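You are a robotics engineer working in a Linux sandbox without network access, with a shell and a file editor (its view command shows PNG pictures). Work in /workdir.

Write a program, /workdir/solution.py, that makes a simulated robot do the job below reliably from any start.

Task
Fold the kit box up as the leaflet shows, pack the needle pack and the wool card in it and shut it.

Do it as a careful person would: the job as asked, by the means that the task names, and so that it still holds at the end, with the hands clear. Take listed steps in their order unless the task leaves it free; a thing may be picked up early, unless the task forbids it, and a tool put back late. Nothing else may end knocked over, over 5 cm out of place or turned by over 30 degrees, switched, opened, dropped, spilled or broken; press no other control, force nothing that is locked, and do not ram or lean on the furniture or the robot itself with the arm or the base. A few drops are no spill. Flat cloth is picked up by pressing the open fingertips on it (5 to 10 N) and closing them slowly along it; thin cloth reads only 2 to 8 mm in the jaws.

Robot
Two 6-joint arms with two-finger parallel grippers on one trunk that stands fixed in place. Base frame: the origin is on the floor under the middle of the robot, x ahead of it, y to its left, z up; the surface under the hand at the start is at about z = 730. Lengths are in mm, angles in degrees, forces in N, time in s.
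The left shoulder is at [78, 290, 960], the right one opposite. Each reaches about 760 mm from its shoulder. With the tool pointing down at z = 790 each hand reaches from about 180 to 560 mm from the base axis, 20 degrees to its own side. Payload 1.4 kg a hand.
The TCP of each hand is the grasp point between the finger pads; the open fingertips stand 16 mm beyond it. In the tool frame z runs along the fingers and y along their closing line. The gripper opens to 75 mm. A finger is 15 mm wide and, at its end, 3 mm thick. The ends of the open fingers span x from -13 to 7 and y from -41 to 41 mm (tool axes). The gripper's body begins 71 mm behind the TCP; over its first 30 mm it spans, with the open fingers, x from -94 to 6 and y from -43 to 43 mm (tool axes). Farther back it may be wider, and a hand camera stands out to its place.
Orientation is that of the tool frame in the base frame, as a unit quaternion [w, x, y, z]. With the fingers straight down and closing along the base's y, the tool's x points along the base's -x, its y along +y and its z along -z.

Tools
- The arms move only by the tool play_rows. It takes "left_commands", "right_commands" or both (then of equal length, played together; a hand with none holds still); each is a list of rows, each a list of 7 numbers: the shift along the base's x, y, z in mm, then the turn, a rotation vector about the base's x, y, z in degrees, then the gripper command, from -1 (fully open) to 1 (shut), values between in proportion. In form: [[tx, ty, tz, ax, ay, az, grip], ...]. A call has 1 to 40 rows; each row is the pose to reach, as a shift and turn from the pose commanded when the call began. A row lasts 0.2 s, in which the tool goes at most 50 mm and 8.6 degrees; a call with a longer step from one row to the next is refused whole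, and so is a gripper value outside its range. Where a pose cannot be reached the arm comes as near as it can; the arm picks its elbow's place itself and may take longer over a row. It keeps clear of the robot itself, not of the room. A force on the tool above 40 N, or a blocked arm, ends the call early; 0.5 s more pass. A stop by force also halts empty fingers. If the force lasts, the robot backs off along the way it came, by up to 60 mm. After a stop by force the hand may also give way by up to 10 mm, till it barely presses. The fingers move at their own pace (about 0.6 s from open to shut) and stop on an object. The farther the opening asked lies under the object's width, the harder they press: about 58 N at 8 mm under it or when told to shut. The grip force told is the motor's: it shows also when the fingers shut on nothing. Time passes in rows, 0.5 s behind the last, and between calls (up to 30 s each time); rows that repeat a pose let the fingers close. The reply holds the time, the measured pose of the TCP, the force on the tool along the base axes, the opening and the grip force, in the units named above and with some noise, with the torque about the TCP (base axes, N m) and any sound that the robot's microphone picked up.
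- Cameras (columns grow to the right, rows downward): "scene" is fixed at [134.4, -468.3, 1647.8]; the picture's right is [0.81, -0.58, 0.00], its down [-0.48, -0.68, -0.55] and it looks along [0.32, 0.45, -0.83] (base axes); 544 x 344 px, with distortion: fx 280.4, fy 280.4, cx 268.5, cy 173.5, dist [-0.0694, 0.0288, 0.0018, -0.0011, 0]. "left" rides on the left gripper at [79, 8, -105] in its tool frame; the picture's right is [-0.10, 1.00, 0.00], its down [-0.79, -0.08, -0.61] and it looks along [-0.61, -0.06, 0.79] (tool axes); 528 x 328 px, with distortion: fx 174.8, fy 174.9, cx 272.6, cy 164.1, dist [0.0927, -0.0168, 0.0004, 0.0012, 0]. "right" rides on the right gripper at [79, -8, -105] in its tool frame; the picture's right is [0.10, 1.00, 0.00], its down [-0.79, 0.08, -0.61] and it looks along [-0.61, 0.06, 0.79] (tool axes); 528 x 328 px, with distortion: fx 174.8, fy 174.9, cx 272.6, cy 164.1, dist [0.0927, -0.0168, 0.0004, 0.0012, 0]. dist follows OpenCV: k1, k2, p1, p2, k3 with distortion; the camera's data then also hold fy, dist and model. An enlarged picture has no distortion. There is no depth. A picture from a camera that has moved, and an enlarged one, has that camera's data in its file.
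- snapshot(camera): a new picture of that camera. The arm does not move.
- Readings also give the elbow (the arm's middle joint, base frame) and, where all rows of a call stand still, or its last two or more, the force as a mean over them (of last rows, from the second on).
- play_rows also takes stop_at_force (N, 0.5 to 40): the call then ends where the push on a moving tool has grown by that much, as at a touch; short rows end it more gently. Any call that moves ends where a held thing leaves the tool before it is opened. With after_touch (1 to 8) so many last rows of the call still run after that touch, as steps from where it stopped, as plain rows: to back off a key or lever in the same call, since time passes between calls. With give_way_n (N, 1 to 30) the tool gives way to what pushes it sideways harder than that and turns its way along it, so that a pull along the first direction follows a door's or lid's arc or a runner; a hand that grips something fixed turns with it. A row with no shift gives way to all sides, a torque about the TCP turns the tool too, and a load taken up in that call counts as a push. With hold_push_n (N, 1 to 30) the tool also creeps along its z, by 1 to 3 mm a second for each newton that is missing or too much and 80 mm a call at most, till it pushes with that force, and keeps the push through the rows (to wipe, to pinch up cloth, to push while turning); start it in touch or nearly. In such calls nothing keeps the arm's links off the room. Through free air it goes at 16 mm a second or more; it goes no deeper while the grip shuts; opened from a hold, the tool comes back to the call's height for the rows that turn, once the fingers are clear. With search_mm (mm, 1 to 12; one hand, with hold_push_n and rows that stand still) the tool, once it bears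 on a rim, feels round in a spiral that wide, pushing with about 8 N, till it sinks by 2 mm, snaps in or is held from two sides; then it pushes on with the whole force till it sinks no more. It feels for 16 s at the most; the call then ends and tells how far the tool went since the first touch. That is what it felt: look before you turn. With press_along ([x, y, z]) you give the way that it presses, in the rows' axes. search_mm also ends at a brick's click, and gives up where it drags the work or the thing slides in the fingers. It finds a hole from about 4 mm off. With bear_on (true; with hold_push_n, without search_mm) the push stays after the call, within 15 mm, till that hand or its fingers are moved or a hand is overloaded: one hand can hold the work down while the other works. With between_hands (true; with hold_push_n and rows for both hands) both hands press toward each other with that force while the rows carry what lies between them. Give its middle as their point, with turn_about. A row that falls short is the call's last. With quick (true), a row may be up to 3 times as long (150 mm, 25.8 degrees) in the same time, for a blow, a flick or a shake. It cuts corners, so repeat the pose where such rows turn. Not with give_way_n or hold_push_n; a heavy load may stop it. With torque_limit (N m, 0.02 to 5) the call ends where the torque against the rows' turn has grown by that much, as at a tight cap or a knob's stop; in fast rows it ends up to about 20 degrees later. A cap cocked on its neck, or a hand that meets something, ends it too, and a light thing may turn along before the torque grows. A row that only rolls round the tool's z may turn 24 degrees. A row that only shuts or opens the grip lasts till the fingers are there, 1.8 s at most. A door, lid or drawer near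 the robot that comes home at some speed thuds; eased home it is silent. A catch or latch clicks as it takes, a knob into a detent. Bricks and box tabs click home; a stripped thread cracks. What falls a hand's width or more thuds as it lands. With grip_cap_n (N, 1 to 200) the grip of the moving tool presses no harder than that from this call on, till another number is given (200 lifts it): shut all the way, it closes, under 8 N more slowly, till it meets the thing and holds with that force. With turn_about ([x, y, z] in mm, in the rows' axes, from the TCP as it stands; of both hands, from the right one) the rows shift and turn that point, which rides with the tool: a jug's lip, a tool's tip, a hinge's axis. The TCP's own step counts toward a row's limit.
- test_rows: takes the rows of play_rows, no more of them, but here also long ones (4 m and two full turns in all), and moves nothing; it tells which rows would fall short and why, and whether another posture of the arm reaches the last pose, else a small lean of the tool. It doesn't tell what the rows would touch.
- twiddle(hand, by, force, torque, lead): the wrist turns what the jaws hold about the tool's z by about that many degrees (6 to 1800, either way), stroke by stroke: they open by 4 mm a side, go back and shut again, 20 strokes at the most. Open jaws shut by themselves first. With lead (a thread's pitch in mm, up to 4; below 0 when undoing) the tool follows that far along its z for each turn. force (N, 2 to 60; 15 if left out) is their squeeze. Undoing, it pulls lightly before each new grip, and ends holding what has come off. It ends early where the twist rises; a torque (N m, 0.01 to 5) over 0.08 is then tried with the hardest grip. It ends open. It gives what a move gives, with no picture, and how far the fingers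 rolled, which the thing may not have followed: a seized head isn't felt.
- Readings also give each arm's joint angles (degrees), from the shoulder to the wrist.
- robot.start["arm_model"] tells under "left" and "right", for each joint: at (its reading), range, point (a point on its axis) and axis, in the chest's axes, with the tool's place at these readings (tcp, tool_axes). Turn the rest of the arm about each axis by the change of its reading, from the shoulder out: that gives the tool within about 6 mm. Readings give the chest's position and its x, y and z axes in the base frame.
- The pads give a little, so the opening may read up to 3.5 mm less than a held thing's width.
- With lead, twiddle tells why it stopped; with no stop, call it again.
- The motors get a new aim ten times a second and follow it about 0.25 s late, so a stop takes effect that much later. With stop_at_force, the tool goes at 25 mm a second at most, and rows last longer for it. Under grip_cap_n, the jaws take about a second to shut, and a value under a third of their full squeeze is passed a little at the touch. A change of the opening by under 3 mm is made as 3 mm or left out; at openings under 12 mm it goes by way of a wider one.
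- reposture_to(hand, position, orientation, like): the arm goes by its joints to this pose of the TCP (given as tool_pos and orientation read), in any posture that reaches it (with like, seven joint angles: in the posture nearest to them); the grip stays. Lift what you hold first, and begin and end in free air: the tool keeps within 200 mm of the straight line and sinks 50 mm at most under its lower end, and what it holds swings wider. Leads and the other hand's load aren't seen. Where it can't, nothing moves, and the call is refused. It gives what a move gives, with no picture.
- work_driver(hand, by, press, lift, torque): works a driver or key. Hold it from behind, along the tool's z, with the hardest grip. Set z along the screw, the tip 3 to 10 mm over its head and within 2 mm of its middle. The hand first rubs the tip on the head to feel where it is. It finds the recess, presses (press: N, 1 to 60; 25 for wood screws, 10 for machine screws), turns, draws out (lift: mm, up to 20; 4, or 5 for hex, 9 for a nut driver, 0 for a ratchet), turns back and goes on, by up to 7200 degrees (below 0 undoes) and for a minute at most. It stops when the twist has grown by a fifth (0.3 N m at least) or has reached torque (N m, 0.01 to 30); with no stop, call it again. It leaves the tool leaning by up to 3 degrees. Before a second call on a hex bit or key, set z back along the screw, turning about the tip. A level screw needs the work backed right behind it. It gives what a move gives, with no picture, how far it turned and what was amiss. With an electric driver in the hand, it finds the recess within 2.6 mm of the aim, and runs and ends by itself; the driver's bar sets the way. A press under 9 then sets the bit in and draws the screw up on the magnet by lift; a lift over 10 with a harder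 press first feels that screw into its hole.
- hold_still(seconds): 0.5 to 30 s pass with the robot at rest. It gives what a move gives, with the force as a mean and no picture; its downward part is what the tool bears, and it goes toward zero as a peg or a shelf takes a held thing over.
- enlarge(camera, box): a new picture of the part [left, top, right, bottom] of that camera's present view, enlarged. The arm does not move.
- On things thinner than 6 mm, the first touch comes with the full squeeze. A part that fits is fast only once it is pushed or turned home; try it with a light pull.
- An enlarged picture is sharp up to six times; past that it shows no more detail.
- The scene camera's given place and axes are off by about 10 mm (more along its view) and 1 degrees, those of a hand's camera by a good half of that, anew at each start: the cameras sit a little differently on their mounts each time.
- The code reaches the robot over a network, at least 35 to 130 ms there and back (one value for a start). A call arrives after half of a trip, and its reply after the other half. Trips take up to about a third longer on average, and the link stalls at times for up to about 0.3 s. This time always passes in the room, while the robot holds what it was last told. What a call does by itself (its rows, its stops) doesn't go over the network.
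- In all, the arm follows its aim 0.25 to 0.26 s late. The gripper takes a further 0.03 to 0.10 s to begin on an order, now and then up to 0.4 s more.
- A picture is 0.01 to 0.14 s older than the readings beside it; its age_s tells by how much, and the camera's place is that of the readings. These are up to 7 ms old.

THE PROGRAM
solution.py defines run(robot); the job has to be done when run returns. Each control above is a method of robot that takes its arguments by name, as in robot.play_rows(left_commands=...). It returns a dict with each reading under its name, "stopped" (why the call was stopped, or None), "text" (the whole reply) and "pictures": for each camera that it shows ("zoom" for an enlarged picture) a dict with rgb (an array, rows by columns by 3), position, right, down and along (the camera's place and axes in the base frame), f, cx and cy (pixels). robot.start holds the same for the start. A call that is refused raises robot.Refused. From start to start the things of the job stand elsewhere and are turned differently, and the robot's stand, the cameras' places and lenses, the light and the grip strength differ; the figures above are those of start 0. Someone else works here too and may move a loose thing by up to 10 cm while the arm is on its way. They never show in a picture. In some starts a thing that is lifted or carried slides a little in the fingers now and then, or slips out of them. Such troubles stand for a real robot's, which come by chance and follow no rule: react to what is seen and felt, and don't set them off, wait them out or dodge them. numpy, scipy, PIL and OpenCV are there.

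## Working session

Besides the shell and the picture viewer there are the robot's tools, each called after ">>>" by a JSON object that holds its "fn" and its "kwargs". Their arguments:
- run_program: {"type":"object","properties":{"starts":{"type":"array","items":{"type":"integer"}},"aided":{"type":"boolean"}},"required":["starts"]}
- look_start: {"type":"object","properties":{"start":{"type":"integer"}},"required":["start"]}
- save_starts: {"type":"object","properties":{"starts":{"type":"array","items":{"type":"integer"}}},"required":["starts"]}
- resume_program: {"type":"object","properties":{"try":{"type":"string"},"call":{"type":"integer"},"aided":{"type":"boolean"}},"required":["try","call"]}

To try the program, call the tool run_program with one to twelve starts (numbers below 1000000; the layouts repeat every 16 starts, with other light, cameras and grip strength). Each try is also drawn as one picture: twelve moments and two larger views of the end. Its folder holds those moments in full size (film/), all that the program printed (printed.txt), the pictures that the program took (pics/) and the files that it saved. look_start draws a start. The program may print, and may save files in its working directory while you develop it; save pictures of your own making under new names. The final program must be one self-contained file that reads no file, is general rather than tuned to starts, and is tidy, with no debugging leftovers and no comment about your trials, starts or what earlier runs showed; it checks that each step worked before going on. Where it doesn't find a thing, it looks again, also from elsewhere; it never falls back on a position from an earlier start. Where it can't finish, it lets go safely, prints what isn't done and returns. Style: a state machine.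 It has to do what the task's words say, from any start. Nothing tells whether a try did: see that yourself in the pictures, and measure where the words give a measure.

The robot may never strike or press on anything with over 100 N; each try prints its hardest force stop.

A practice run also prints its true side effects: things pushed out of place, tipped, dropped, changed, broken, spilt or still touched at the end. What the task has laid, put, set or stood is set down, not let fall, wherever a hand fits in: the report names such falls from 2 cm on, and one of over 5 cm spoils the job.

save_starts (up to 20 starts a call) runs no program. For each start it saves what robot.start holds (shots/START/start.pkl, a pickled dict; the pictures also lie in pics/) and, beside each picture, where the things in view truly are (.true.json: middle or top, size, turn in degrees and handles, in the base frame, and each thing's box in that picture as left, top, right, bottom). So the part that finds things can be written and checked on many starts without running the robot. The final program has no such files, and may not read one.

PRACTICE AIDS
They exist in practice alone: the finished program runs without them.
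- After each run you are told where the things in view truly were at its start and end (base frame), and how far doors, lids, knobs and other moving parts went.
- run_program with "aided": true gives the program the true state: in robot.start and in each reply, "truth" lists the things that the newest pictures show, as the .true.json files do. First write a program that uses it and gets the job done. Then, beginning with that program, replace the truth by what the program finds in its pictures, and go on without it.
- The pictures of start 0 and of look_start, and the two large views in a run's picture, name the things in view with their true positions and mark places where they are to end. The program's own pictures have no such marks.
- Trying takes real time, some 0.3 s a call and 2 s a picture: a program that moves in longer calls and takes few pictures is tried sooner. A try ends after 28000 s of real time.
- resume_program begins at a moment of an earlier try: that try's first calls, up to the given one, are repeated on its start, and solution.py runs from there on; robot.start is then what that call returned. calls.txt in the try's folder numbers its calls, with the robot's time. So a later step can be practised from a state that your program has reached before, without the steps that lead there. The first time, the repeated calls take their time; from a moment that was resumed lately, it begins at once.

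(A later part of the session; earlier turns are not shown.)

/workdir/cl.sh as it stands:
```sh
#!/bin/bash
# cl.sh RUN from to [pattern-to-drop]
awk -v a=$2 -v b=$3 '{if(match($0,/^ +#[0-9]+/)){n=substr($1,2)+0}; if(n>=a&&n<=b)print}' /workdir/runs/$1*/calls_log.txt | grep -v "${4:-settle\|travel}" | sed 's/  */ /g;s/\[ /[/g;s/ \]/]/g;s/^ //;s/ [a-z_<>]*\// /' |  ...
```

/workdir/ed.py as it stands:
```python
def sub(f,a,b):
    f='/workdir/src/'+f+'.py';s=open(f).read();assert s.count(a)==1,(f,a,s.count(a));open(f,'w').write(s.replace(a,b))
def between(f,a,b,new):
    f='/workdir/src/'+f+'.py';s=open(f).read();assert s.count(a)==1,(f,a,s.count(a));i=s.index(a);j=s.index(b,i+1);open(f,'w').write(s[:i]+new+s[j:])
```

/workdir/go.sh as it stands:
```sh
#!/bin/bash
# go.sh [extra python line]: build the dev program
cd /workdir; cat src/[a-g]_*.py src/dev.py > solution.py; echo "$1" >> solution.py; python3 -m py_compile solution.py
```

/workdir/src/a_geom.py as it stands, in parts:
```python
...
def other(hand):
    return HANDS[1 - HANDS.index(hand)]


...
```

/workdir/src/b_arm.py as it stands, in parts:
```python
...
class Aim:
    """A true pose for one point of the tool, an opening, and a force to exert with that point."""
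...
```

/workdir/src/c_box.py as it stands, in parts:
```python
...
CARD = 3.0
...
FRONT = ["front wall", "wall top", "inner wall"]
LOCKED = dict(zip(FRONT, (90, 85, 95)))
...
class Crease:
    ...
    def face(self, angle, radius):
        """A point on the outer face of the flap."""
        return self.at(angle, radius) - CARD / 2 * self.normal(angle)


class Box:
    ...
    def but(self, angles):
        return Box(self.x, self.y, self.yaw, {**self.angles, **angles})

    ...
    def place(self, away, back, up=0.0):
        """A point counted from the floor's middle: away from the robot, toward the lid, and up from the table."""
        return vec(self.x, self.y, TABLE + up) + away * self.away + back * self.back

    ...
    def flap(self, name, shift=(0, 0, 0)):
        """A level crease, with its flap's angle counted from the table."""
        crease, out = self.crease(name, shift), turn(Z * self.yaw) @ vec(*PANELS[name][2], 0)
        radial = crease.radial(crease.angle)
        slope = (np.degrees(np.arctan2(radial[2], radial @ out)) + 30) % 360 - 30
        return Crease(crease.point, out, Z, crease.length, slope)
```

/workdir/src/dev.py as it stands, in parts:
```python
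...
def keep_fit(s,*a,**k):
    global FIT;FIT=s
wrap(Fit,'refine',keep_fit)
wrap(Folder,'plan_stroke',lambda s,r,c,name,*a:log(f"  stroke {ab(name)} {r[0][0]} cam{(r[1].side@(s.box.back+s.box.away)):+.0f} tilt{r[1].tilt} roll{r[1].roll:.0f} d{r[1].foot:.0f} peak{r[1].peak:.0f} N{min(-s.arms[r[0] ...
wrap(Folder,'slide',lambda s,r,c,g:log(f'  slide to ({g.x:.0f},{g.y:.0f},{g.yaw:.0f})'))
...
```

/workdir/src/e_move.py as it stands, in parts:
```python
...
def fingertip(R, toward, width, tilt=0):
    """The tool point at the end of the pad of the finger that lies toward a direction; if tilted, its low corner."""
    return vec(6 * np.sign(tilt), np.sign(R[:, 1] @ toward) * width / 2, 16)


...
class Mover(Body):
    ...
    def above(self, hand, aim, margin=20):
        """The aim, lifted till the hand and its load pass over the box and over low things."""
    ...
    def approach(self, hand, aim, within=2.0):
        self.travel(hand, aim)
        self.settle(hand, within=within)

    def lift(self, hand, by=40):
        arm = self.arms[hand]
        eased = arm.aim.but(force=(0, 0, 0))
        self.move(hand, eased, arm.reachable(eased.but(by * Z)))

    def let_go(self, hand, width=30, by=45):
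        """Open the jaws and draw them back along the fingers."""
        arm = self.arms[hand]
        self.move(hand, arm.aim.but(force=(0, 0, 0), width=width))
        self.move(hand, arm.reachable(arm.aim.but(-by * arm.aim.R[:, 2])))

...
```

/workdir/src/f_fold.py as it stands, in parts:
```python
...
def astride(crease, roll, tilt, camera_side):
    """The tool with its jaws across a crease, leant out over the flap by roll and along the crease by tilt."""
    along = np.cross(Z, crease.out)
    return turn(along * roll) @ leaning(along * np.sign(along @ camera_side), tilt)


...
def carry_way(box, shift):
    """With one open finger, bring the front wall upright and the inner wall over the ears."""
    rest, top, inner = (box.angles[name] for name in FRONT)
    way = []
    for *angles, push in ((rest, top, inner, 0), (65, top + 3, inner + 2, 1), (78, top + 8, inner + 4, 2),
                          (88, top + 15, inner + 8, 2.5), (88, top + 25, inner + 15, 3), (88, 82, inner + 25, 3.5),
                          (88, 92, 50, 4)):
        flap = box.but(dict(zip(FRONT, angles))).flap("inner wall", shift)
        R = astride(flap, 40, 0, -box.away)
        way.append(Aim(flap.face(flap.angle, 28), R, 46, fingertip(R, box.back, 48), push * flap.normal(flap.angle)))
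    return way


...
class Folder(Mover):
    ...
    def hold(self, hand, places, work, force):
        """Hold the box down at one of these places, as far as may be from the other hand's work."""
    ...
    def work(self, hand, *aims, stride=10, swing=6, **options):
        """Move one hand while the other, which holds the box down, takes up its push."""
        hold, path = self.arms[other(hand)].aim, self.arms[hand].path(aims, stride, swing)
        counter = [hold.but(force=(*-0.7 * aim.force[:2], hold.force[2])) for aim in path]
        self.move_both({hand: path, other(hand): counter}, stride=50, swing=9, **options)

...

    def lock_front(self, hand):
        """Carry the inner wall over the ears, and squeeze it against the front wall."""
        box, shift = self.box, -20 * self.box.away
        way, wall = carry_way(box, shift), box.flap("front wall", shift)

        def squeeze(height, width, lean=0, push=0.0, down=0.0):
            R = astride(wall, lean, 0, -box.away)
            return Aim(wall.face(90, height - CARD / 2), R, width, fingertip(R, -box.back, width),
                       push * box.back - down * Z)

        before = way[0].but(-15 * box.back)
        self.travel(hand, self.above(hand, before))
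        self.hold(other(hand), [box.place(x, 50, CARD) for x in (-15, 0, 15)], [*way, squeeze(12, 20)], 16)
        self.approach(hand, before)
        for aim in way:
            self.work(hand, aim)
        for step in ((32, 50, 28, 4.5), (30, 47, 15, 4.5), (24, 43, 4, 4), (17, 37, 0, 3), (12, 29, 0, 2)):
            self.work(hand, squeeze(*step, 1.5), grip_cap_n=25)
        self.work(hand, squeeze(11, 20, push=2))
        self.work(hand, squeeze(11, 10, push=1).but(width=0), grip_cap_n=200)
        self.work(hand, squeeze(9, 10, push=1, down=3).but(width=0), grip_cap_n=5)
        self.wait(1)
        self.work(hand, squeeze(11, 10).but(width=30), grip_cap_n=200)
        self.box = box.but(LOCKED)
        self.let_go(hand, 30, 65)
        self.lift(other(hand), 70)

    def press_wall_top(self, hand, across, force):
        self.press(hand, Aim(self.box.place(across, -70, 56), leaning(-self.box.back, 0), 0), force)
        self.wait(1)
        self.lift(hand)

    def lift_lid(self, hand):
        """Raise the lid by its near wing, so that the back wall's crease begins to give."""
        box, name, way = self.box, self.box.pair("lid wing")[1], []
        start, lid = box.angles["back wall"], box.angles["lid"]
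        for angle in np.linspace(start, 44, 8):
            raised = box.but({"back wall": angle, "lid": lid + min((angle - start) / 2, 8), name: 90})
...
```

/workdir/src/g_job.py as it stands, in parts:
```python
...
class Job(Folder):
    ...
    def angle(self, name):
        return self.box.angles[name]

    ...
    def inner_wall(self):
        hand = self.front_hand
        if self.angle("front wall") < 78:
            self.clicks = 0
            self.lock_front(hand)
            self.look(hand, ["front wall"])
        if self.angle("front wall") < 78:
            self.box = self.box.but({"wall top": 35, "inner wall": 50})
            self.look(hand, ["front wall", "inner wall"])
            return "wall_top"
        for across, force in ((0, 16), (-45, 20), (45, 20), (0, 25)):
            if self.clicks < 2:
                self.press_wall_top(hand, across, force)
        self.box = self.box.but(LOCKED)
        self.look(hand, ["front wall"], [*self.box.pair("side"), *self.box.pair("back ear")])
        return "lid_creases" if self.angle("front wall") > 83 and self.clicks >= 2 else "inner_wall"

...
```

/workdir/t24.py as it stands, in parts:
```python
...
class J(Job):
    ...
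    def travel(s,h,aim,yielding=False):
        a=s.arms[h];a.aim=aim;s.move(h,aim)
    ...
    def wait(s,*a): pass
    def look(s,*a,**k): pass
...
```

```bash
cd /workdir && python3 - <<'E'
from ed import *
between('f_fold','    def lock_front','    def press_wall_top','''    def lock_front(self, hand):
        """Carry the inner wall over the ears, and squeeze it against the front wall till its tabs drop in.

        Where the tabs stick on the floor, the jaws take it again lower down.
        """
        box, shift = self.box, -20 * self.box.away
        way, wall = carry_way(box, shift), box.flap("front wall", shift)

        def squeeze(height, width, lean=0, push=0.0, down=0.0):
            R = astride(wall, lean, 0, -box.away)
            return Aim(wall.face(90, height - CARD / 2), R, width, fingertip(R, -box.back, width),
                       push * box.back - down * Z)

        before = way[0].but(-15 * box.back)
        self.travel(hand, self.above(hand, before))
        self.hold(other(hand), [box.place(x, 50, CARD) for x in (-15, 0, 15)], [*way, squeeze(12, 20)], 16)
        self.approach(hand, before)
        for aim in way:
            self.work(hand, aim)
        steps = [(32, 50, 28, 4.5, 1.5), (30, 47, 15, 4.5, 1.8), (24, 43, 4, 4, 2.5), (17, 37, 0, 3, 3.5),
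                 (12, 29, 0, 2, 4), (11, 20, 0, 2, 3)]
        for _ in range(4):
            for step in steps:
                self.work(hand, squeeze(*step), grip_cap_n=25)
            self.work(hand, squeeze(9, 10, push=1, down=1).but(width=0), grip_cap_n=200)
            self.wait(1)
            self.work(hand, squeeze(9, 10, push=1, down=3).but(width=0), grip_cap_n=5)
            self.wait(1)
            if self.arms[hand].width < 11.5:
                break
            steps = [(14, 34, 0, 2.5, 0), (7, 34, 0, 2.5, 2.5), (7, 22, 0, 2, 2.5)]
        self.work(hand, squeeze(11, 10).but(width=30), grip_cap_n=200)
        self.box = box.but(LOCKED)
        self.let_go(hand, 30, 65)
        self.lift(other(hand), 70)

''')
between('f_fold','    rest, top, inner = (box.angles','        flap = box.but(dict(zip(FRONT','''    rest, top, inner = (box.angles[name] for name in FRONT)
    way = []
    for wall, more_top, more_inner, push in ((rest, 0, 0, 0), (65, 3, 2, 1), (78, 8, 4, 2), (88, 15, 8, 2.5),
                                             (88, 25, 15, 3), (88, 41, 25, 3.5), (88, 90, 90, 4)):
        angles = wall, min(top + more_top, 92), min(inner + more_inner, max(inner, 50))
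''')
sub('g_job','''            self.box = self.box.but({"wall top": 35, "inner wall": 50})
            self.look(hand, ["front wall", "inner wall"])
            return "wall_top"
''','''            self.box = self.box.but({"wall top": 50, "inner wall": 45})
            self.look(hand, ["front wall", "inner wall"])
            return "inner_wall" if self.angle("wall top") + self.angle("inner wall") > 55 else "wall_top"
''')
E
sed -n '/^def carry_way/,/^def lid_push/p' src/f_fold.py; ./go.sh "STOP_AT='lid_creases';CHANGE=lambda j:(setattr(j,'state','inner_wall'))"; grep "STATE" runs/081_start1/calls_log.txt | tail -6;  grep "STATE" runs/081_start7/calls_log.txt | tail -6; grep -A12 "== inner_wall" runs/081_start7/log.txt | cut -c1-150
```

```text
def carry_way(box, shift):
    """With one open finger, bring the front wall upright and the inner wall over the ears."""
    rest, top, inner = (box.angles[name] for name in FRONT)
    way = []
    for wall, more_top, more_inner, push in ((rest, 0, 0, 0), (65, 3, 2, 1), (78, 8, 4, 2), (88, 15, 8, 2.5),
                                             (88, 25, 15, 3), (88, 41, 25, 3.5), (88, 90, 90, 4)):
        angles = wall, min(top + more_top, 92), min(inner + more_inner, max(inner, 50))
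        flap = box.but(dict(zip(FRONT, angles))).flap("inner wall", shift)
        R = astride(flap, 40, 0, -box.away)
        way.append(Aim(flap.face(flap.angle, 28), R, 46, fingertip(R, box.back, 48), push * flap.normal(flap.angle)))
    return way


def lid_push(box, back_wall, lid, push=0.0, pull=0.0):
STATE wall_top 532 1163.2
STATE inner_wall 560 1222.8
STATE wall_top 599 1302.1
STATE wall_top 604 1315.7
STATE wall_top 611 1337.0
STATE wall_top 617 1353.2
STATE wall_top 569 1210.3
STATE inner_wall 607 1277.4
STATE wall_top 646 1351.0
STATE wall_top 653 1369.7
STATE wall_top 659 1385.8
STATE wall_top 666 1404.6
== inner_wall #607 t=1277.4 real=607 [401, -51] 2.0 t0 fw=48 iw=16 lbe=91 lfe=91 ls=89 rbe=92 rfe=92 rs=85 wt=30
  lock_front #607-635
  see r (406,-50,2) err[4.7 1.5 0.3] fw=50/52 q0.63/216/2
  see r (405,-49,2) err[4.4 2.1 0.3] fw=53/52 iw=68/54 q0.92/404/2
  TROUBLE Trouble('the right hand cannot reach a pose that it needs') ['wall_top:1862', 'w:2020', 'bend_wall_top:1439', 'travel:1030', 'move:360', 'mo
  see r (406,-46,2) err[ 5.5  4.9 -0. ] fw=51/52 iw=69/54 q0.94/312/2
  TROUBLE Trouble('the right hand cannot reach a pose that it needs') ['wall_top:1862', 'w:2020', 'bend_wall_top:1439', 'travel:1030', 'move:360', 'mo
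  see r (406,-47,2) err[4.8 4.2 0.2] fw=51/52 iw=69/54 q0.95/284/2
  TROUBLE Trouble('the right hand cannot reach a pose that it needs') ['wall_top:1862', 'w:2020', 'bend_wall_top:1439', 'travel:1030', 'move:360', 'mo
  see r (406,-47,2) err[4.8 4.2 0.1] fw=52/52 iw=69/54 q0.95/285/2
  TROUBLE Trouble('the right hand cannot reach a pose that it needs') ['wall_top:1862', 'w:2020', 'bend_wall_top:1439', 'travel:1030', 'move:360', 'mo
END wall_top #668 t=1412.2 real=674 [401, -51] 2.0 t0 fw=52 iw=54 lbe=91 lfe=90 ls=90 rbe=91 rfe=89 rs=87 wt=52 ([488.0, 358.0, 739.0], -7.0) ([560.0,
```

```bash
cd /workdir && python3 - <<'E'
from ed import *
sub('dev',"    global FIT;FIT=s\n","    global FIT\n    if s.values[3:s.size].size==0 or not('FIT' in globals() and FIT.views is s.views and FIT.n==len(s.views) and FIT.share>s.share): FIT=s;s.n=len(s.views)\n")
E
./go.sh "STOP_AT='lid_creases';CHANGE=lambda j:(setattr(j,'state','inner_wall'))"
```

```text
(no output)
```

>>> {"fn": "resume_program", "kwargs": {"try": "081_start7", "call": 607, "aided": true}}

```text
start 7: the program ran to its end; ended at 1848 s after 342 calls; force stops 0; side effects: none; picture: runs/082_start7/film.png
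truly, at the start (base frame, mm): kit box middle [437.0, -26.0, 731.0], turned -3.0 degrees; needle pack middle [560.0, -330.0, 740.0], turned 102.0 degrees; kit box inside top [438.0, -24.0, 733.0], turned -3.0 degrees; wool card middle [488.0, 358.0, 739.0], turned -7.0 degrees; kit box left front ear middle [320.0, -122.0, 731.0], turned to -0.0 degrees (shut 90.0, open 0.0); kit box left side middle [325.0, -20.0, 731.0], turned to -0.0 degrees (shut 90.0, open 0.0); kit box left back ear middle [331.0, 82.0, 731.0], turned to 0.0 degrees (shut 90.0, open 0.0); kit box front wall middle [432.0, -128.0, 731.0], turned to -0.0 degrees (shut 90.0, open 0.0); kit box wall top middle [430.0, -157.0, 731.0], turned to -0.0 degrees (shut 90.0, open 0.0); kit box left lid wing middle [347.0, 182.0, 731.0], turned to 0.0 degrees (shut 90.0, open 0.0); kit box inner wall middle [429.0, -185.0, 731.0], turned to -0.0 degrees (shut 90.0, open 0.0); kit box back wall middle [443.0, 76.0, 731.0], turned to -0.0 degrees (shut 90.0, open 0.0); kit box lid middle [449.0, 173.0, 731.0], turned to 0.0 degrees (shut 90.0, open 0.0); kit box lid flap middle [454.0, 265.0, 731.0], turned to 0.0 degrees (shut 90.0, open 0.0); kit box right front ear middle [544.0, -135.0, 731.0], turned to -0.0 degrees (shut 90.0, open 0.0); kit box right side middle [549.0, -32.0, 731.0], turned to -0.0 degrees (shut 90.0, open 0.0)
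truly, at the end (base frame, mm): kit box middle [398.0, -40.0, 731.0], turned 3.0 degrees; needle pack middle [560.0, -330.0, 740.0], turned 102.0 degrees; kit box inside top [398.0, -38.0, 733.0], turned 3.0 degrees; wool card middle [488.0, 358.0, 739.0], turned -7.0 degrees; kit box lid flap middle [381.0, 251.0, 732.0], turned to 0.3 degrees (shut 90.0, open 0.0); kit box left lid wing middle [285.0, 156.0, 732.0], turned to 0.3 degrees (shut 90.0, open 0.0); thread reel middle [577.0, -590.0, 751.0], turned -90.0 degrees; kit box wall top middle [404.0, -148.0, 776.0], turned to 27.0 degrees (shut 90.0, open 0.0); kit box lid middle [386.0, 159.0, 732.0], turned to -0.3 degrees (shut 90.0, open 0.0); kit box inner wall middle [403.0, -126.0, 791.0], turned to 72.0 degrees (shut 90.0, open 0.0); kit box left front ear middle [345.0, -117.0, 757.0], turned to 89.5 degrees (shut 90.0, open 0.0); kit box front wall middle [403.0, -132.0, 752.0], turned to 52.8 degrees (shut 90.0, open 0.0)
truly, parts that move: kit box left front ear turns from 90 (shut) to 0 (open) degrees: -0 at the start, -53.3 to 156.1 on the way, 89.5 at the end; kit box left side turns from 90 (shut) to 0 (open) degrees: -0 at the start, -0 to 156.3 on the way, 90.5 at the end; kit box left back ear turns from 90 (shut) to 0 (open) degrees: 0 at the start, -53.6 to 156.4 on the way, 90.7 at the end; kit box front wall turns from 90 (shut) to 0 (open) degrees: -0 at the start, -1.6 to 91.7 on the way, 52.8 at the end; kit box wall top turns from 90 (shut) to 0 (open) degrees: -0 at the start, -2.3 to 97.8 on the way, 27 at the end; kit box left lid wing turns from 90 (shut) to 0 (open) degrees: 0 at the start, 0 to 0.5 on the way, 0.3 at the end; kit box inner wall turns from 90 (shut) to 0 (open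) degrees: -0 at the start, -0 to 123.5 on the way, 72 at the end; kit box back wall turns from 90 (shut) to 0 (open) degrees: -0 at the start, -2.9 to 3.2 on the way, 0.2 at the end
Not done: locking the inner wall, folding the wings and the flap of the lid, folding the back wall up, packing the box, shutting the lid
```

>>> {"fn": "resume_program", "kwargs": {"try": "081_start7", "call": 646, "aided": true}}

```text
start 7: the program ran to its end; ended at 1432 s after 49 calls; force stops 0; side effects: none; picture: runs/083_start7/film.png
truly, at the start (base frame, mm): kit box middle [437.0, -26.0, 731.0], turned -3.0 degrees; needle pack middle [560.0, -330.0, 740.0], turned 102.0 degrees; kit box inside top [438.0, -24.0, 733.0], turned -3.0 degrees; wool card middle [488.0, 358.0, 739.0], turned -7.0 degrees; kit box left front ear middle [320.0, -122.0, 731.0], turned to -0.0 degrees (shut 90.0, open 0.0); kit box left side middle [325.0, -20.0, 731.0], turned to -0.0 degrees (shut 90.0, open 0.0); kit box left back ear middle [331.0, 82.0, 731.0], turned to 0.0 degrees (shut 90.0, open 0.0); kit box front wall middle [432.0, -128.0, 731.0], turned to -0.0 degrees (shut 90.0, open 0.0); kit box wall top middle [430.0, -157.0, 731.0], turned to -0.0 degrees (shut 90.0, open 0.0); kit box left lid wing middle [347.0, 182.0, 731.0], turned to 0.0 degrees (shut 90.0, open 0.0); kit box inner wall middle [429.0, -185.0, 731.0], turned to -0.0 degrees (shut 90.0, open 0.0); kit box back wall middle [443.0, 76.0, 731.0], turned to -0.0 degrees (shut 90.0, open 0.0); kit box lid middle [449.0, 173.0, 731.0], turned to 0.0 degrees (shut 90.0, open 0.0); kit box lid flap middle [454.0, 265.0, 731.0], turned to 0.0 degrees (shut 90.0, open 0.0); kit box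 right front ear middle [544.0, -135.0, 731.0], turned to -0.0 degrees (shut 90.0, open 0.0); kit box right side middle [549.0, -32.0, 731.0], turned to -0.0 degrees (shut 90.0, open 0.0)
truly, at the end (base frame, mm): kit box middle [400.0, -49.0, 732.0], turned 2.0 degrees; needle pack middle [560.0, -330.0, 740.0], turned 102.0 degrees; kit box inside top [400.0, -47.0, 733.0], turned 2.0 degrees; wool card middle [488.0, 358.0, 739.0], turned -7.0 degrees; kit box left side middle [313.0, -52.0, 757.0], turned to 90.1 degrees (shut 90.0, open 0.0); kit box wall top middle [403.0, -122.0, 783.0], turned to 80.8 degrees (shut 90.0, open 0.0); kit box inner wall middle [403.0, -118.0, 758.0], turned to 98.2 degrees (shut 90.0, open 0.0); kit box front wall middle [403.0, -126.0, 757.0], turned to 89.5 degrees (shut 90.0, open 0.0); kit box left back ear middle [339.0, 22.0, 757.0], turned to 90.9 degrees (shut 90.0, open 0.0); kit box right side middle [487.0, -45.0, 757.0], turned to 88.8 degrees (shut 90.0, open 0.0); kit box right back ear middle [455.0, 26.0, 758.0], turned to 91.4 degrees (shut 90.0, open 0.0); kit box back wall middle [396.0, 53.0, 732.0], turned to -0.0 degrees (shut 90.0, open 0.0); kit box left lid wing middle [291.0, 150.0, 732.0], turned to 0.4 degrees (shut 90.0, open 0.0); kit box lid middle [392.0, 150.0, 731.0], turned to 0.0 degrees (shut 90.0, open 0.0); kit box right lid wing middle [493.0, 157.0, 732.0], turned to 0.4 degrees (shut 90.0, open 0.0); kit box lid flap middle [388.0, 243.0, 732.0], turned to 0.4 degrees (shut 90.0, open 0.0)
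truly, parts that move: kit box left front ear turns from 90 (shut) to 0 (open) degrees: -0 at the start, -0 to 91.7 on the way, 89.6 at the end; kit box left side turns from 90 (shut) to 0 (open) degrees: -0 at the start, -0 to 90.2 on the way, 90.1 at the end; kit box left back ear turns from 90 (shut) to 0 (open) degrees: 0 at the start, 0 to 91 on the way, 90.9 at the end; kit box front wall turns from 90 (shut) to 0 (open) degrees: -0 at the start, -0 to 90.5 on the way, 89.5 at the end; kit box wall top turns from 90 (shut) to 0 (open) degrees: -0 at the start, -0 to 96.6 on the way, 80.8 at the end; kit box left lid wing turns from 90 (shut) to 0 (open) degrees: 0 at the start, 0 to 0.4 on the way, 0.4 at the end; kit box inner wall turns from 90 (shut) to 0 (open) degrees: -0 at the start, -0 to 109.8 on the way, 98.2 at the end; kit box back wall turns from 90 (shut) to 0 (open) degrees: -0 at the start, -0 to 1.5 on the way, -0 at the end
```

```bash
cd /workdir; cat > lk.sh <<'E'
# lk.sh RUN from to : calls without the holder
./cl.sh $1 $2 $3 | sed -E 's/ ?[lr]\[[-0-9. ]*\] m\[[-0-9. ]*\] w0 F(1|2)[0-9] L[0-9]+//; s/\| \[[-0-9, ]*\] [-0-9.]* t0//; s/ [a-z_]*:/ /'
E
chmod +x lk.sh; ./lk.sh 082 614 660; ./lk.sh 083 650 700
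```

```text
#614 1230 r[-21.4 -129.3 103.1] m[1.4 0.5 1.2] w47 F1 L4  fw=48 iw=16 wt=30
#616 1475 r[-21.2 -114.7 72.8] m[1.2 1. -0.1] w47 F1 L4  fw=48 iw=17 wt=30
#617 1475 r[-20.3 -84.9 79.6] m[0.3 -0. 0.5] w47 F2 L5  fw=68 iw=21 wt=31
#618 1475 r[-21. -65.2 76.] m[1. 1.3 1.4] w47 F2 L4  fw=80 iw=24 wt=35
#619 1475 r[-20.8 -49.9 67.1] m[0.8 2.3 1.7] w47 F4 L13  fw=90 iw=29 wt=42
#620 1475 r[-20.7 -46.9 57.7] m[0.7 2.3 2.2] w47 F4 L17  fw=90 iw=36 wt=52
#621 1475 r[-20.9 -47.3 45.] m[0.9 2.3 0.6] w47 F6 L23  fw=91 iw=44 wt=67
#622 1475 r[-20.6 -55.6 34.3] m[0.6 3.5 -2.3] w47 F6 L26  fw=88 iw=48 wt=88
#623 1480 r[-20.5 -78.4 28.] m[0.5 0.4 4.] w49 F5 L24  fw=90 iw=33 wt=68
#624 1480 r[-21.1 -77.8 29.9] m[1.1 -0.2 0.1] w46 F6 L22  fw=90 iw=35 wt=74
#625 1480 r[-21. -77.3 29.4] m[1. -0.7 -5.4] w43 F7 L24  fw=90 iw=39 wt=82
NOTE 1480 row 1 (right hand): the held thing left the tool; the comma
#626 1480 l[-0.8 48.8 3.1] m[0.8 1.2 -0.1] w0 F1 L75 r[-21.2 -79.9 23.3] m[1.2 1.9 -6.3] w37 F1 L24  fw=90 iw=46 wt=92
#627 1480 r[-20.9 -77.8 22.3] m[0.9 -0.2 -5.3] w37 F8 L22  fw=90 iw=45 wt=92
NOTE 1480 row 1 (right hand): the held thing left the tool; the comma
#628 1480 l[-0.1 48.1 3.2] m[0.1 1.9 -0.2] w0 F0 L79 r[-21.6 -78.8 15.8] m[1.6 0.8 -3.8] w29 F1 L19  fw=90 iw=53 wt=98
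#629 1480 r[-21.6 -77.3 12.7] m[1.6 -0.7 -0.7] w29 F6 L16  fw=90 iw=55 wt=98
#630 1480 r[-21.4 -76.3 13.3] m[1.4 -1.7 -2.3] w23 F6 L11  fw=89 iw=64 wt=96
#631 1481 r[-21.1 -78.1 13.6] m[1.1 0.1 -4.6] w9 F3 L7  fw=90 iw=109 wt=72
#632 1482 r[-21.2 -78.5 13.6] m[1.2 0.5 -4.6] w8 F5 L7  fw=90 iw=108 wt=72
#633 1483 r[-20.9 -78.8 13.5] m[0.9 0.8 -4.5] w9 F6 L10  fw=90 iw=108 wt=72
#634 1484 r[-21.1 -78.9 13.2] m[1.1 0.9 -4.2] w9 F3 L10  fw=90 iw=108 wt=73
#635 1488 r[-20.1 -79.9 13.4] m[0.1 1.9 -2.4] w30 F0 L1  fw=90 iw=108 wt=70
#636 1053 r[-20.1 -79.9 13.5] m[0.1 1.9 -2.5] w30 F1 L1  fw=90 iw=108 wt=70
#637 1054 r[-18.6 -79.3 74.3] m[-1.4 1.3 1.7] w30 F2 L8  fw=90 iw=108 wt=70
#638 1048 l[-1.1 49.5 69.5] m[1.1 0.5 3.5] w0 F1 L12 r[-18.4 -79.1 74.3] m[-1.6 1.1 1.7] w30 F1 L8  fw=90 iw=108 wt=70
lock_front #607-638
see r (406,-50,2) err[5.7 0.7 0.2] fw=89/90 q0.93/341/2
#650 1230  fw=90 iw=108 wt=70
#651 1495  fw=90 iw=108 wt=70
#652 1048 r[1.9 -69.6 96.8] m[-1.9 -0.4 -0.8] w0 F1 L7  fw=90 iw=108 wt=70
#656 1230  fw=90 iw=107 wt=70
#657 1495  fw=90 iw=107 wt=70
#658 1048 r[-44.7 -71. 95.9] m[-0.3 1. 0.1] w0 F1 L8  fw=90 iw=107 wt=70
#651 1230 r[-21.1 -98.2 78.1] m[1.1 0.8 0.8] w46 F1 L4  fw=52 iw=54 wt=52
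#654 1475 r[-18.1 -82.6 61.1] m[-1.9 0.2 0.8] w46 F2 L5  fw=52 iw=54 wt=52
#655 1475 r[-19.3 -70.5 59.] m[-0.7 1.5 1.4] w46 F2 L2  fw=60 iw=54 wt=56
#656 1475 r[-19.1 -59. 52.4] m[-0.9 3.4 2.] w46 F3 L13  fw=68 iw=58 wt=59
#657 1475 r[-18. -51.9 48.9] m[-2. 4.6 -2.8] w46 F4 L20  fw=71 iw=60 wt=59
#658 1475 r[-18.9 -51. 47.1] m[-1.1 2.1 -6.3] w46 F7 L26  fw=72 iw=62 wt=57
#659 1475 r[-17.6 -53.1 46.3] m[-2.4 -0.1 -13.2] w47 F10 L34  fw=72 iw=65 wt=55
#660 1475 r[-17.5 -53.3 45.9] m[-2.5 -6.1 -18.9] w47 F8 L39  fw=72 iw=66 wt=54
#661 1480 r[-17.4 -79.2 23.9] m[-2.6 1.2 8.1] w50 F6 L29 | [401, -51] 2.0 t1 fw=86 iw=59 wt=54
NOTE 1480 row 2 (right hand): the held thing left the tool; the comma
#662 1480 l[-1.8 51.1 3.3] m[1.8 -1.1 -0.3] w0 F1 L69 r[-17.4 -82.1 23.1] m[-2.6 4.1 6.9] w46 F1 L31  fw=83 iw=61 wt=60
#663 1480 r[-18. -76. 23.8] m[-2. -2. 6.2] w47 F6 L23  fw=90 iw=59 wt=60
#664 1480 r[-17.9 -75.9 23.5] m[-2.1 -2.1 0.5] w43 F7 L23  fw=90 iw=65 wt=65
NOTE 1480 row 1 (right hand): the held thing left the tool; the comma
#665 1480 l[-1.6 50.8 2.9] m[1.6 -0.8 0.1] w0 F0 L74 r[-18.7 -80.1 19.7] m[-1.3 2.1 -2.7] w36 F1 L24  fw=88 iw=72 wt=73
#666 1480 r[-18.7 -76.7 16.9] m[-1.3 -1.3 0.1] w36 F6 L20  fw=90 iw=72 wt=72
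#667 1480 r[-19.5 -75.9 10.4] m[-0.5 -2.1 1.6] w29 F5 L14  fw=90 iw=77 wt=79
NOTE 1480 row 1 (right hand): the held thing left the tool; the comma
#668 1480 l[-0.4 50.2 3.] m[0.4 -0.2 0.] w0 F2 L79 r[-19.2 -77.8 6.8] m[-0.8 -0.2 4.2] w20 F1 L10  fw=89 iw=95 wt=73
#669 1480 r[-18.8 -76.8 6.2] m[-1.2 -1.2 4.8] w20 F2 L9  fw=89 iw=94 wt=73
#670 1481 r[-19. -77. 6.9] m[-1. -1. 2.1] w8 F2 L6  fw=90 iw=110 wt=70
#671 1482 r[-18.9 -77.1 6.9] m[-1.1 -0.9 2.1] w8 F2 L6  fw=90 iw=110 wt=70
#672 1483 r[-18.9 -77.2 6.6] m[-1.1 -0.8 2.4] w9 F3 L5  fw=90 iw=110 wt=71
#673 1484 r[-18.9 -77.2 6.6] m[-1.1 -0.8 2.4] w9 F4 L5  fw=90 iw=110 wt=71
#674 1488 r[-21. -78.1 7.2] m[1. 0.1 3.8] w30 F1 L7  fw=90 iw=107 wt=72
#675 1053 r[-20.5 -78.6 7.3] m[0.5 0.6 3.7] w30 F1 L7  fw=90 iw=106 wt=73
#676 1054 r[-15.9 -75.8 73.6] m[-4.1 -2.2 2.4] w30 F1 L8  fw=90 iw=106 wt=73
#677 1048 l[-1.9 52. 67.8] m[1.9 -2. 5.2] w0 F1 L14 r[-15.7 -75.7 73.7] m[-4.3 -2.3 2.3] w30 F2 L8  fw=90 iw=105 wt=74
lock_front #646-677
see r (405,-48,2) err[5.3 0.8 0.2] fw=89/90 q0.93/323/2
NOTE 1230 heard: click, click
#689 1230  fw=90 iw=98 wt=81
#690 1495  fw=90 iw=98 wt=81
#691 1048 r[1.5 -68.6 95.9] m[-1.5 -1.4 0.1] w0 F1 L8  fw=90 iw=98 wt=81
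see r (405,-48,2) err[4.9 0.7 0.1] fw=89/90 rs=92/89 ls=91/90 rbe=95/91 lbe=90/91 q0.99/347/2
== lid_creases #695 t=1432.1 real=82 [400, -49] 2.0 t0 fw=90 iw=98 lbe=91 lfe=90 ls=90 rbe=91 rfe=89 rs=89 wt=81
STATE lid_creases 695 1432.1
END lid_creases #695 t=1432.1 real=82 [400, -49] 2.0 t0 fw=90 iw=98 lbe=91 lfe=90 ls=90 rbe=91 rfe=89 rs=89 wt=81 ([488.0, 358.0, 739.0], -7.0) ([560.0, -330.0, 740.0], 102.0)
```

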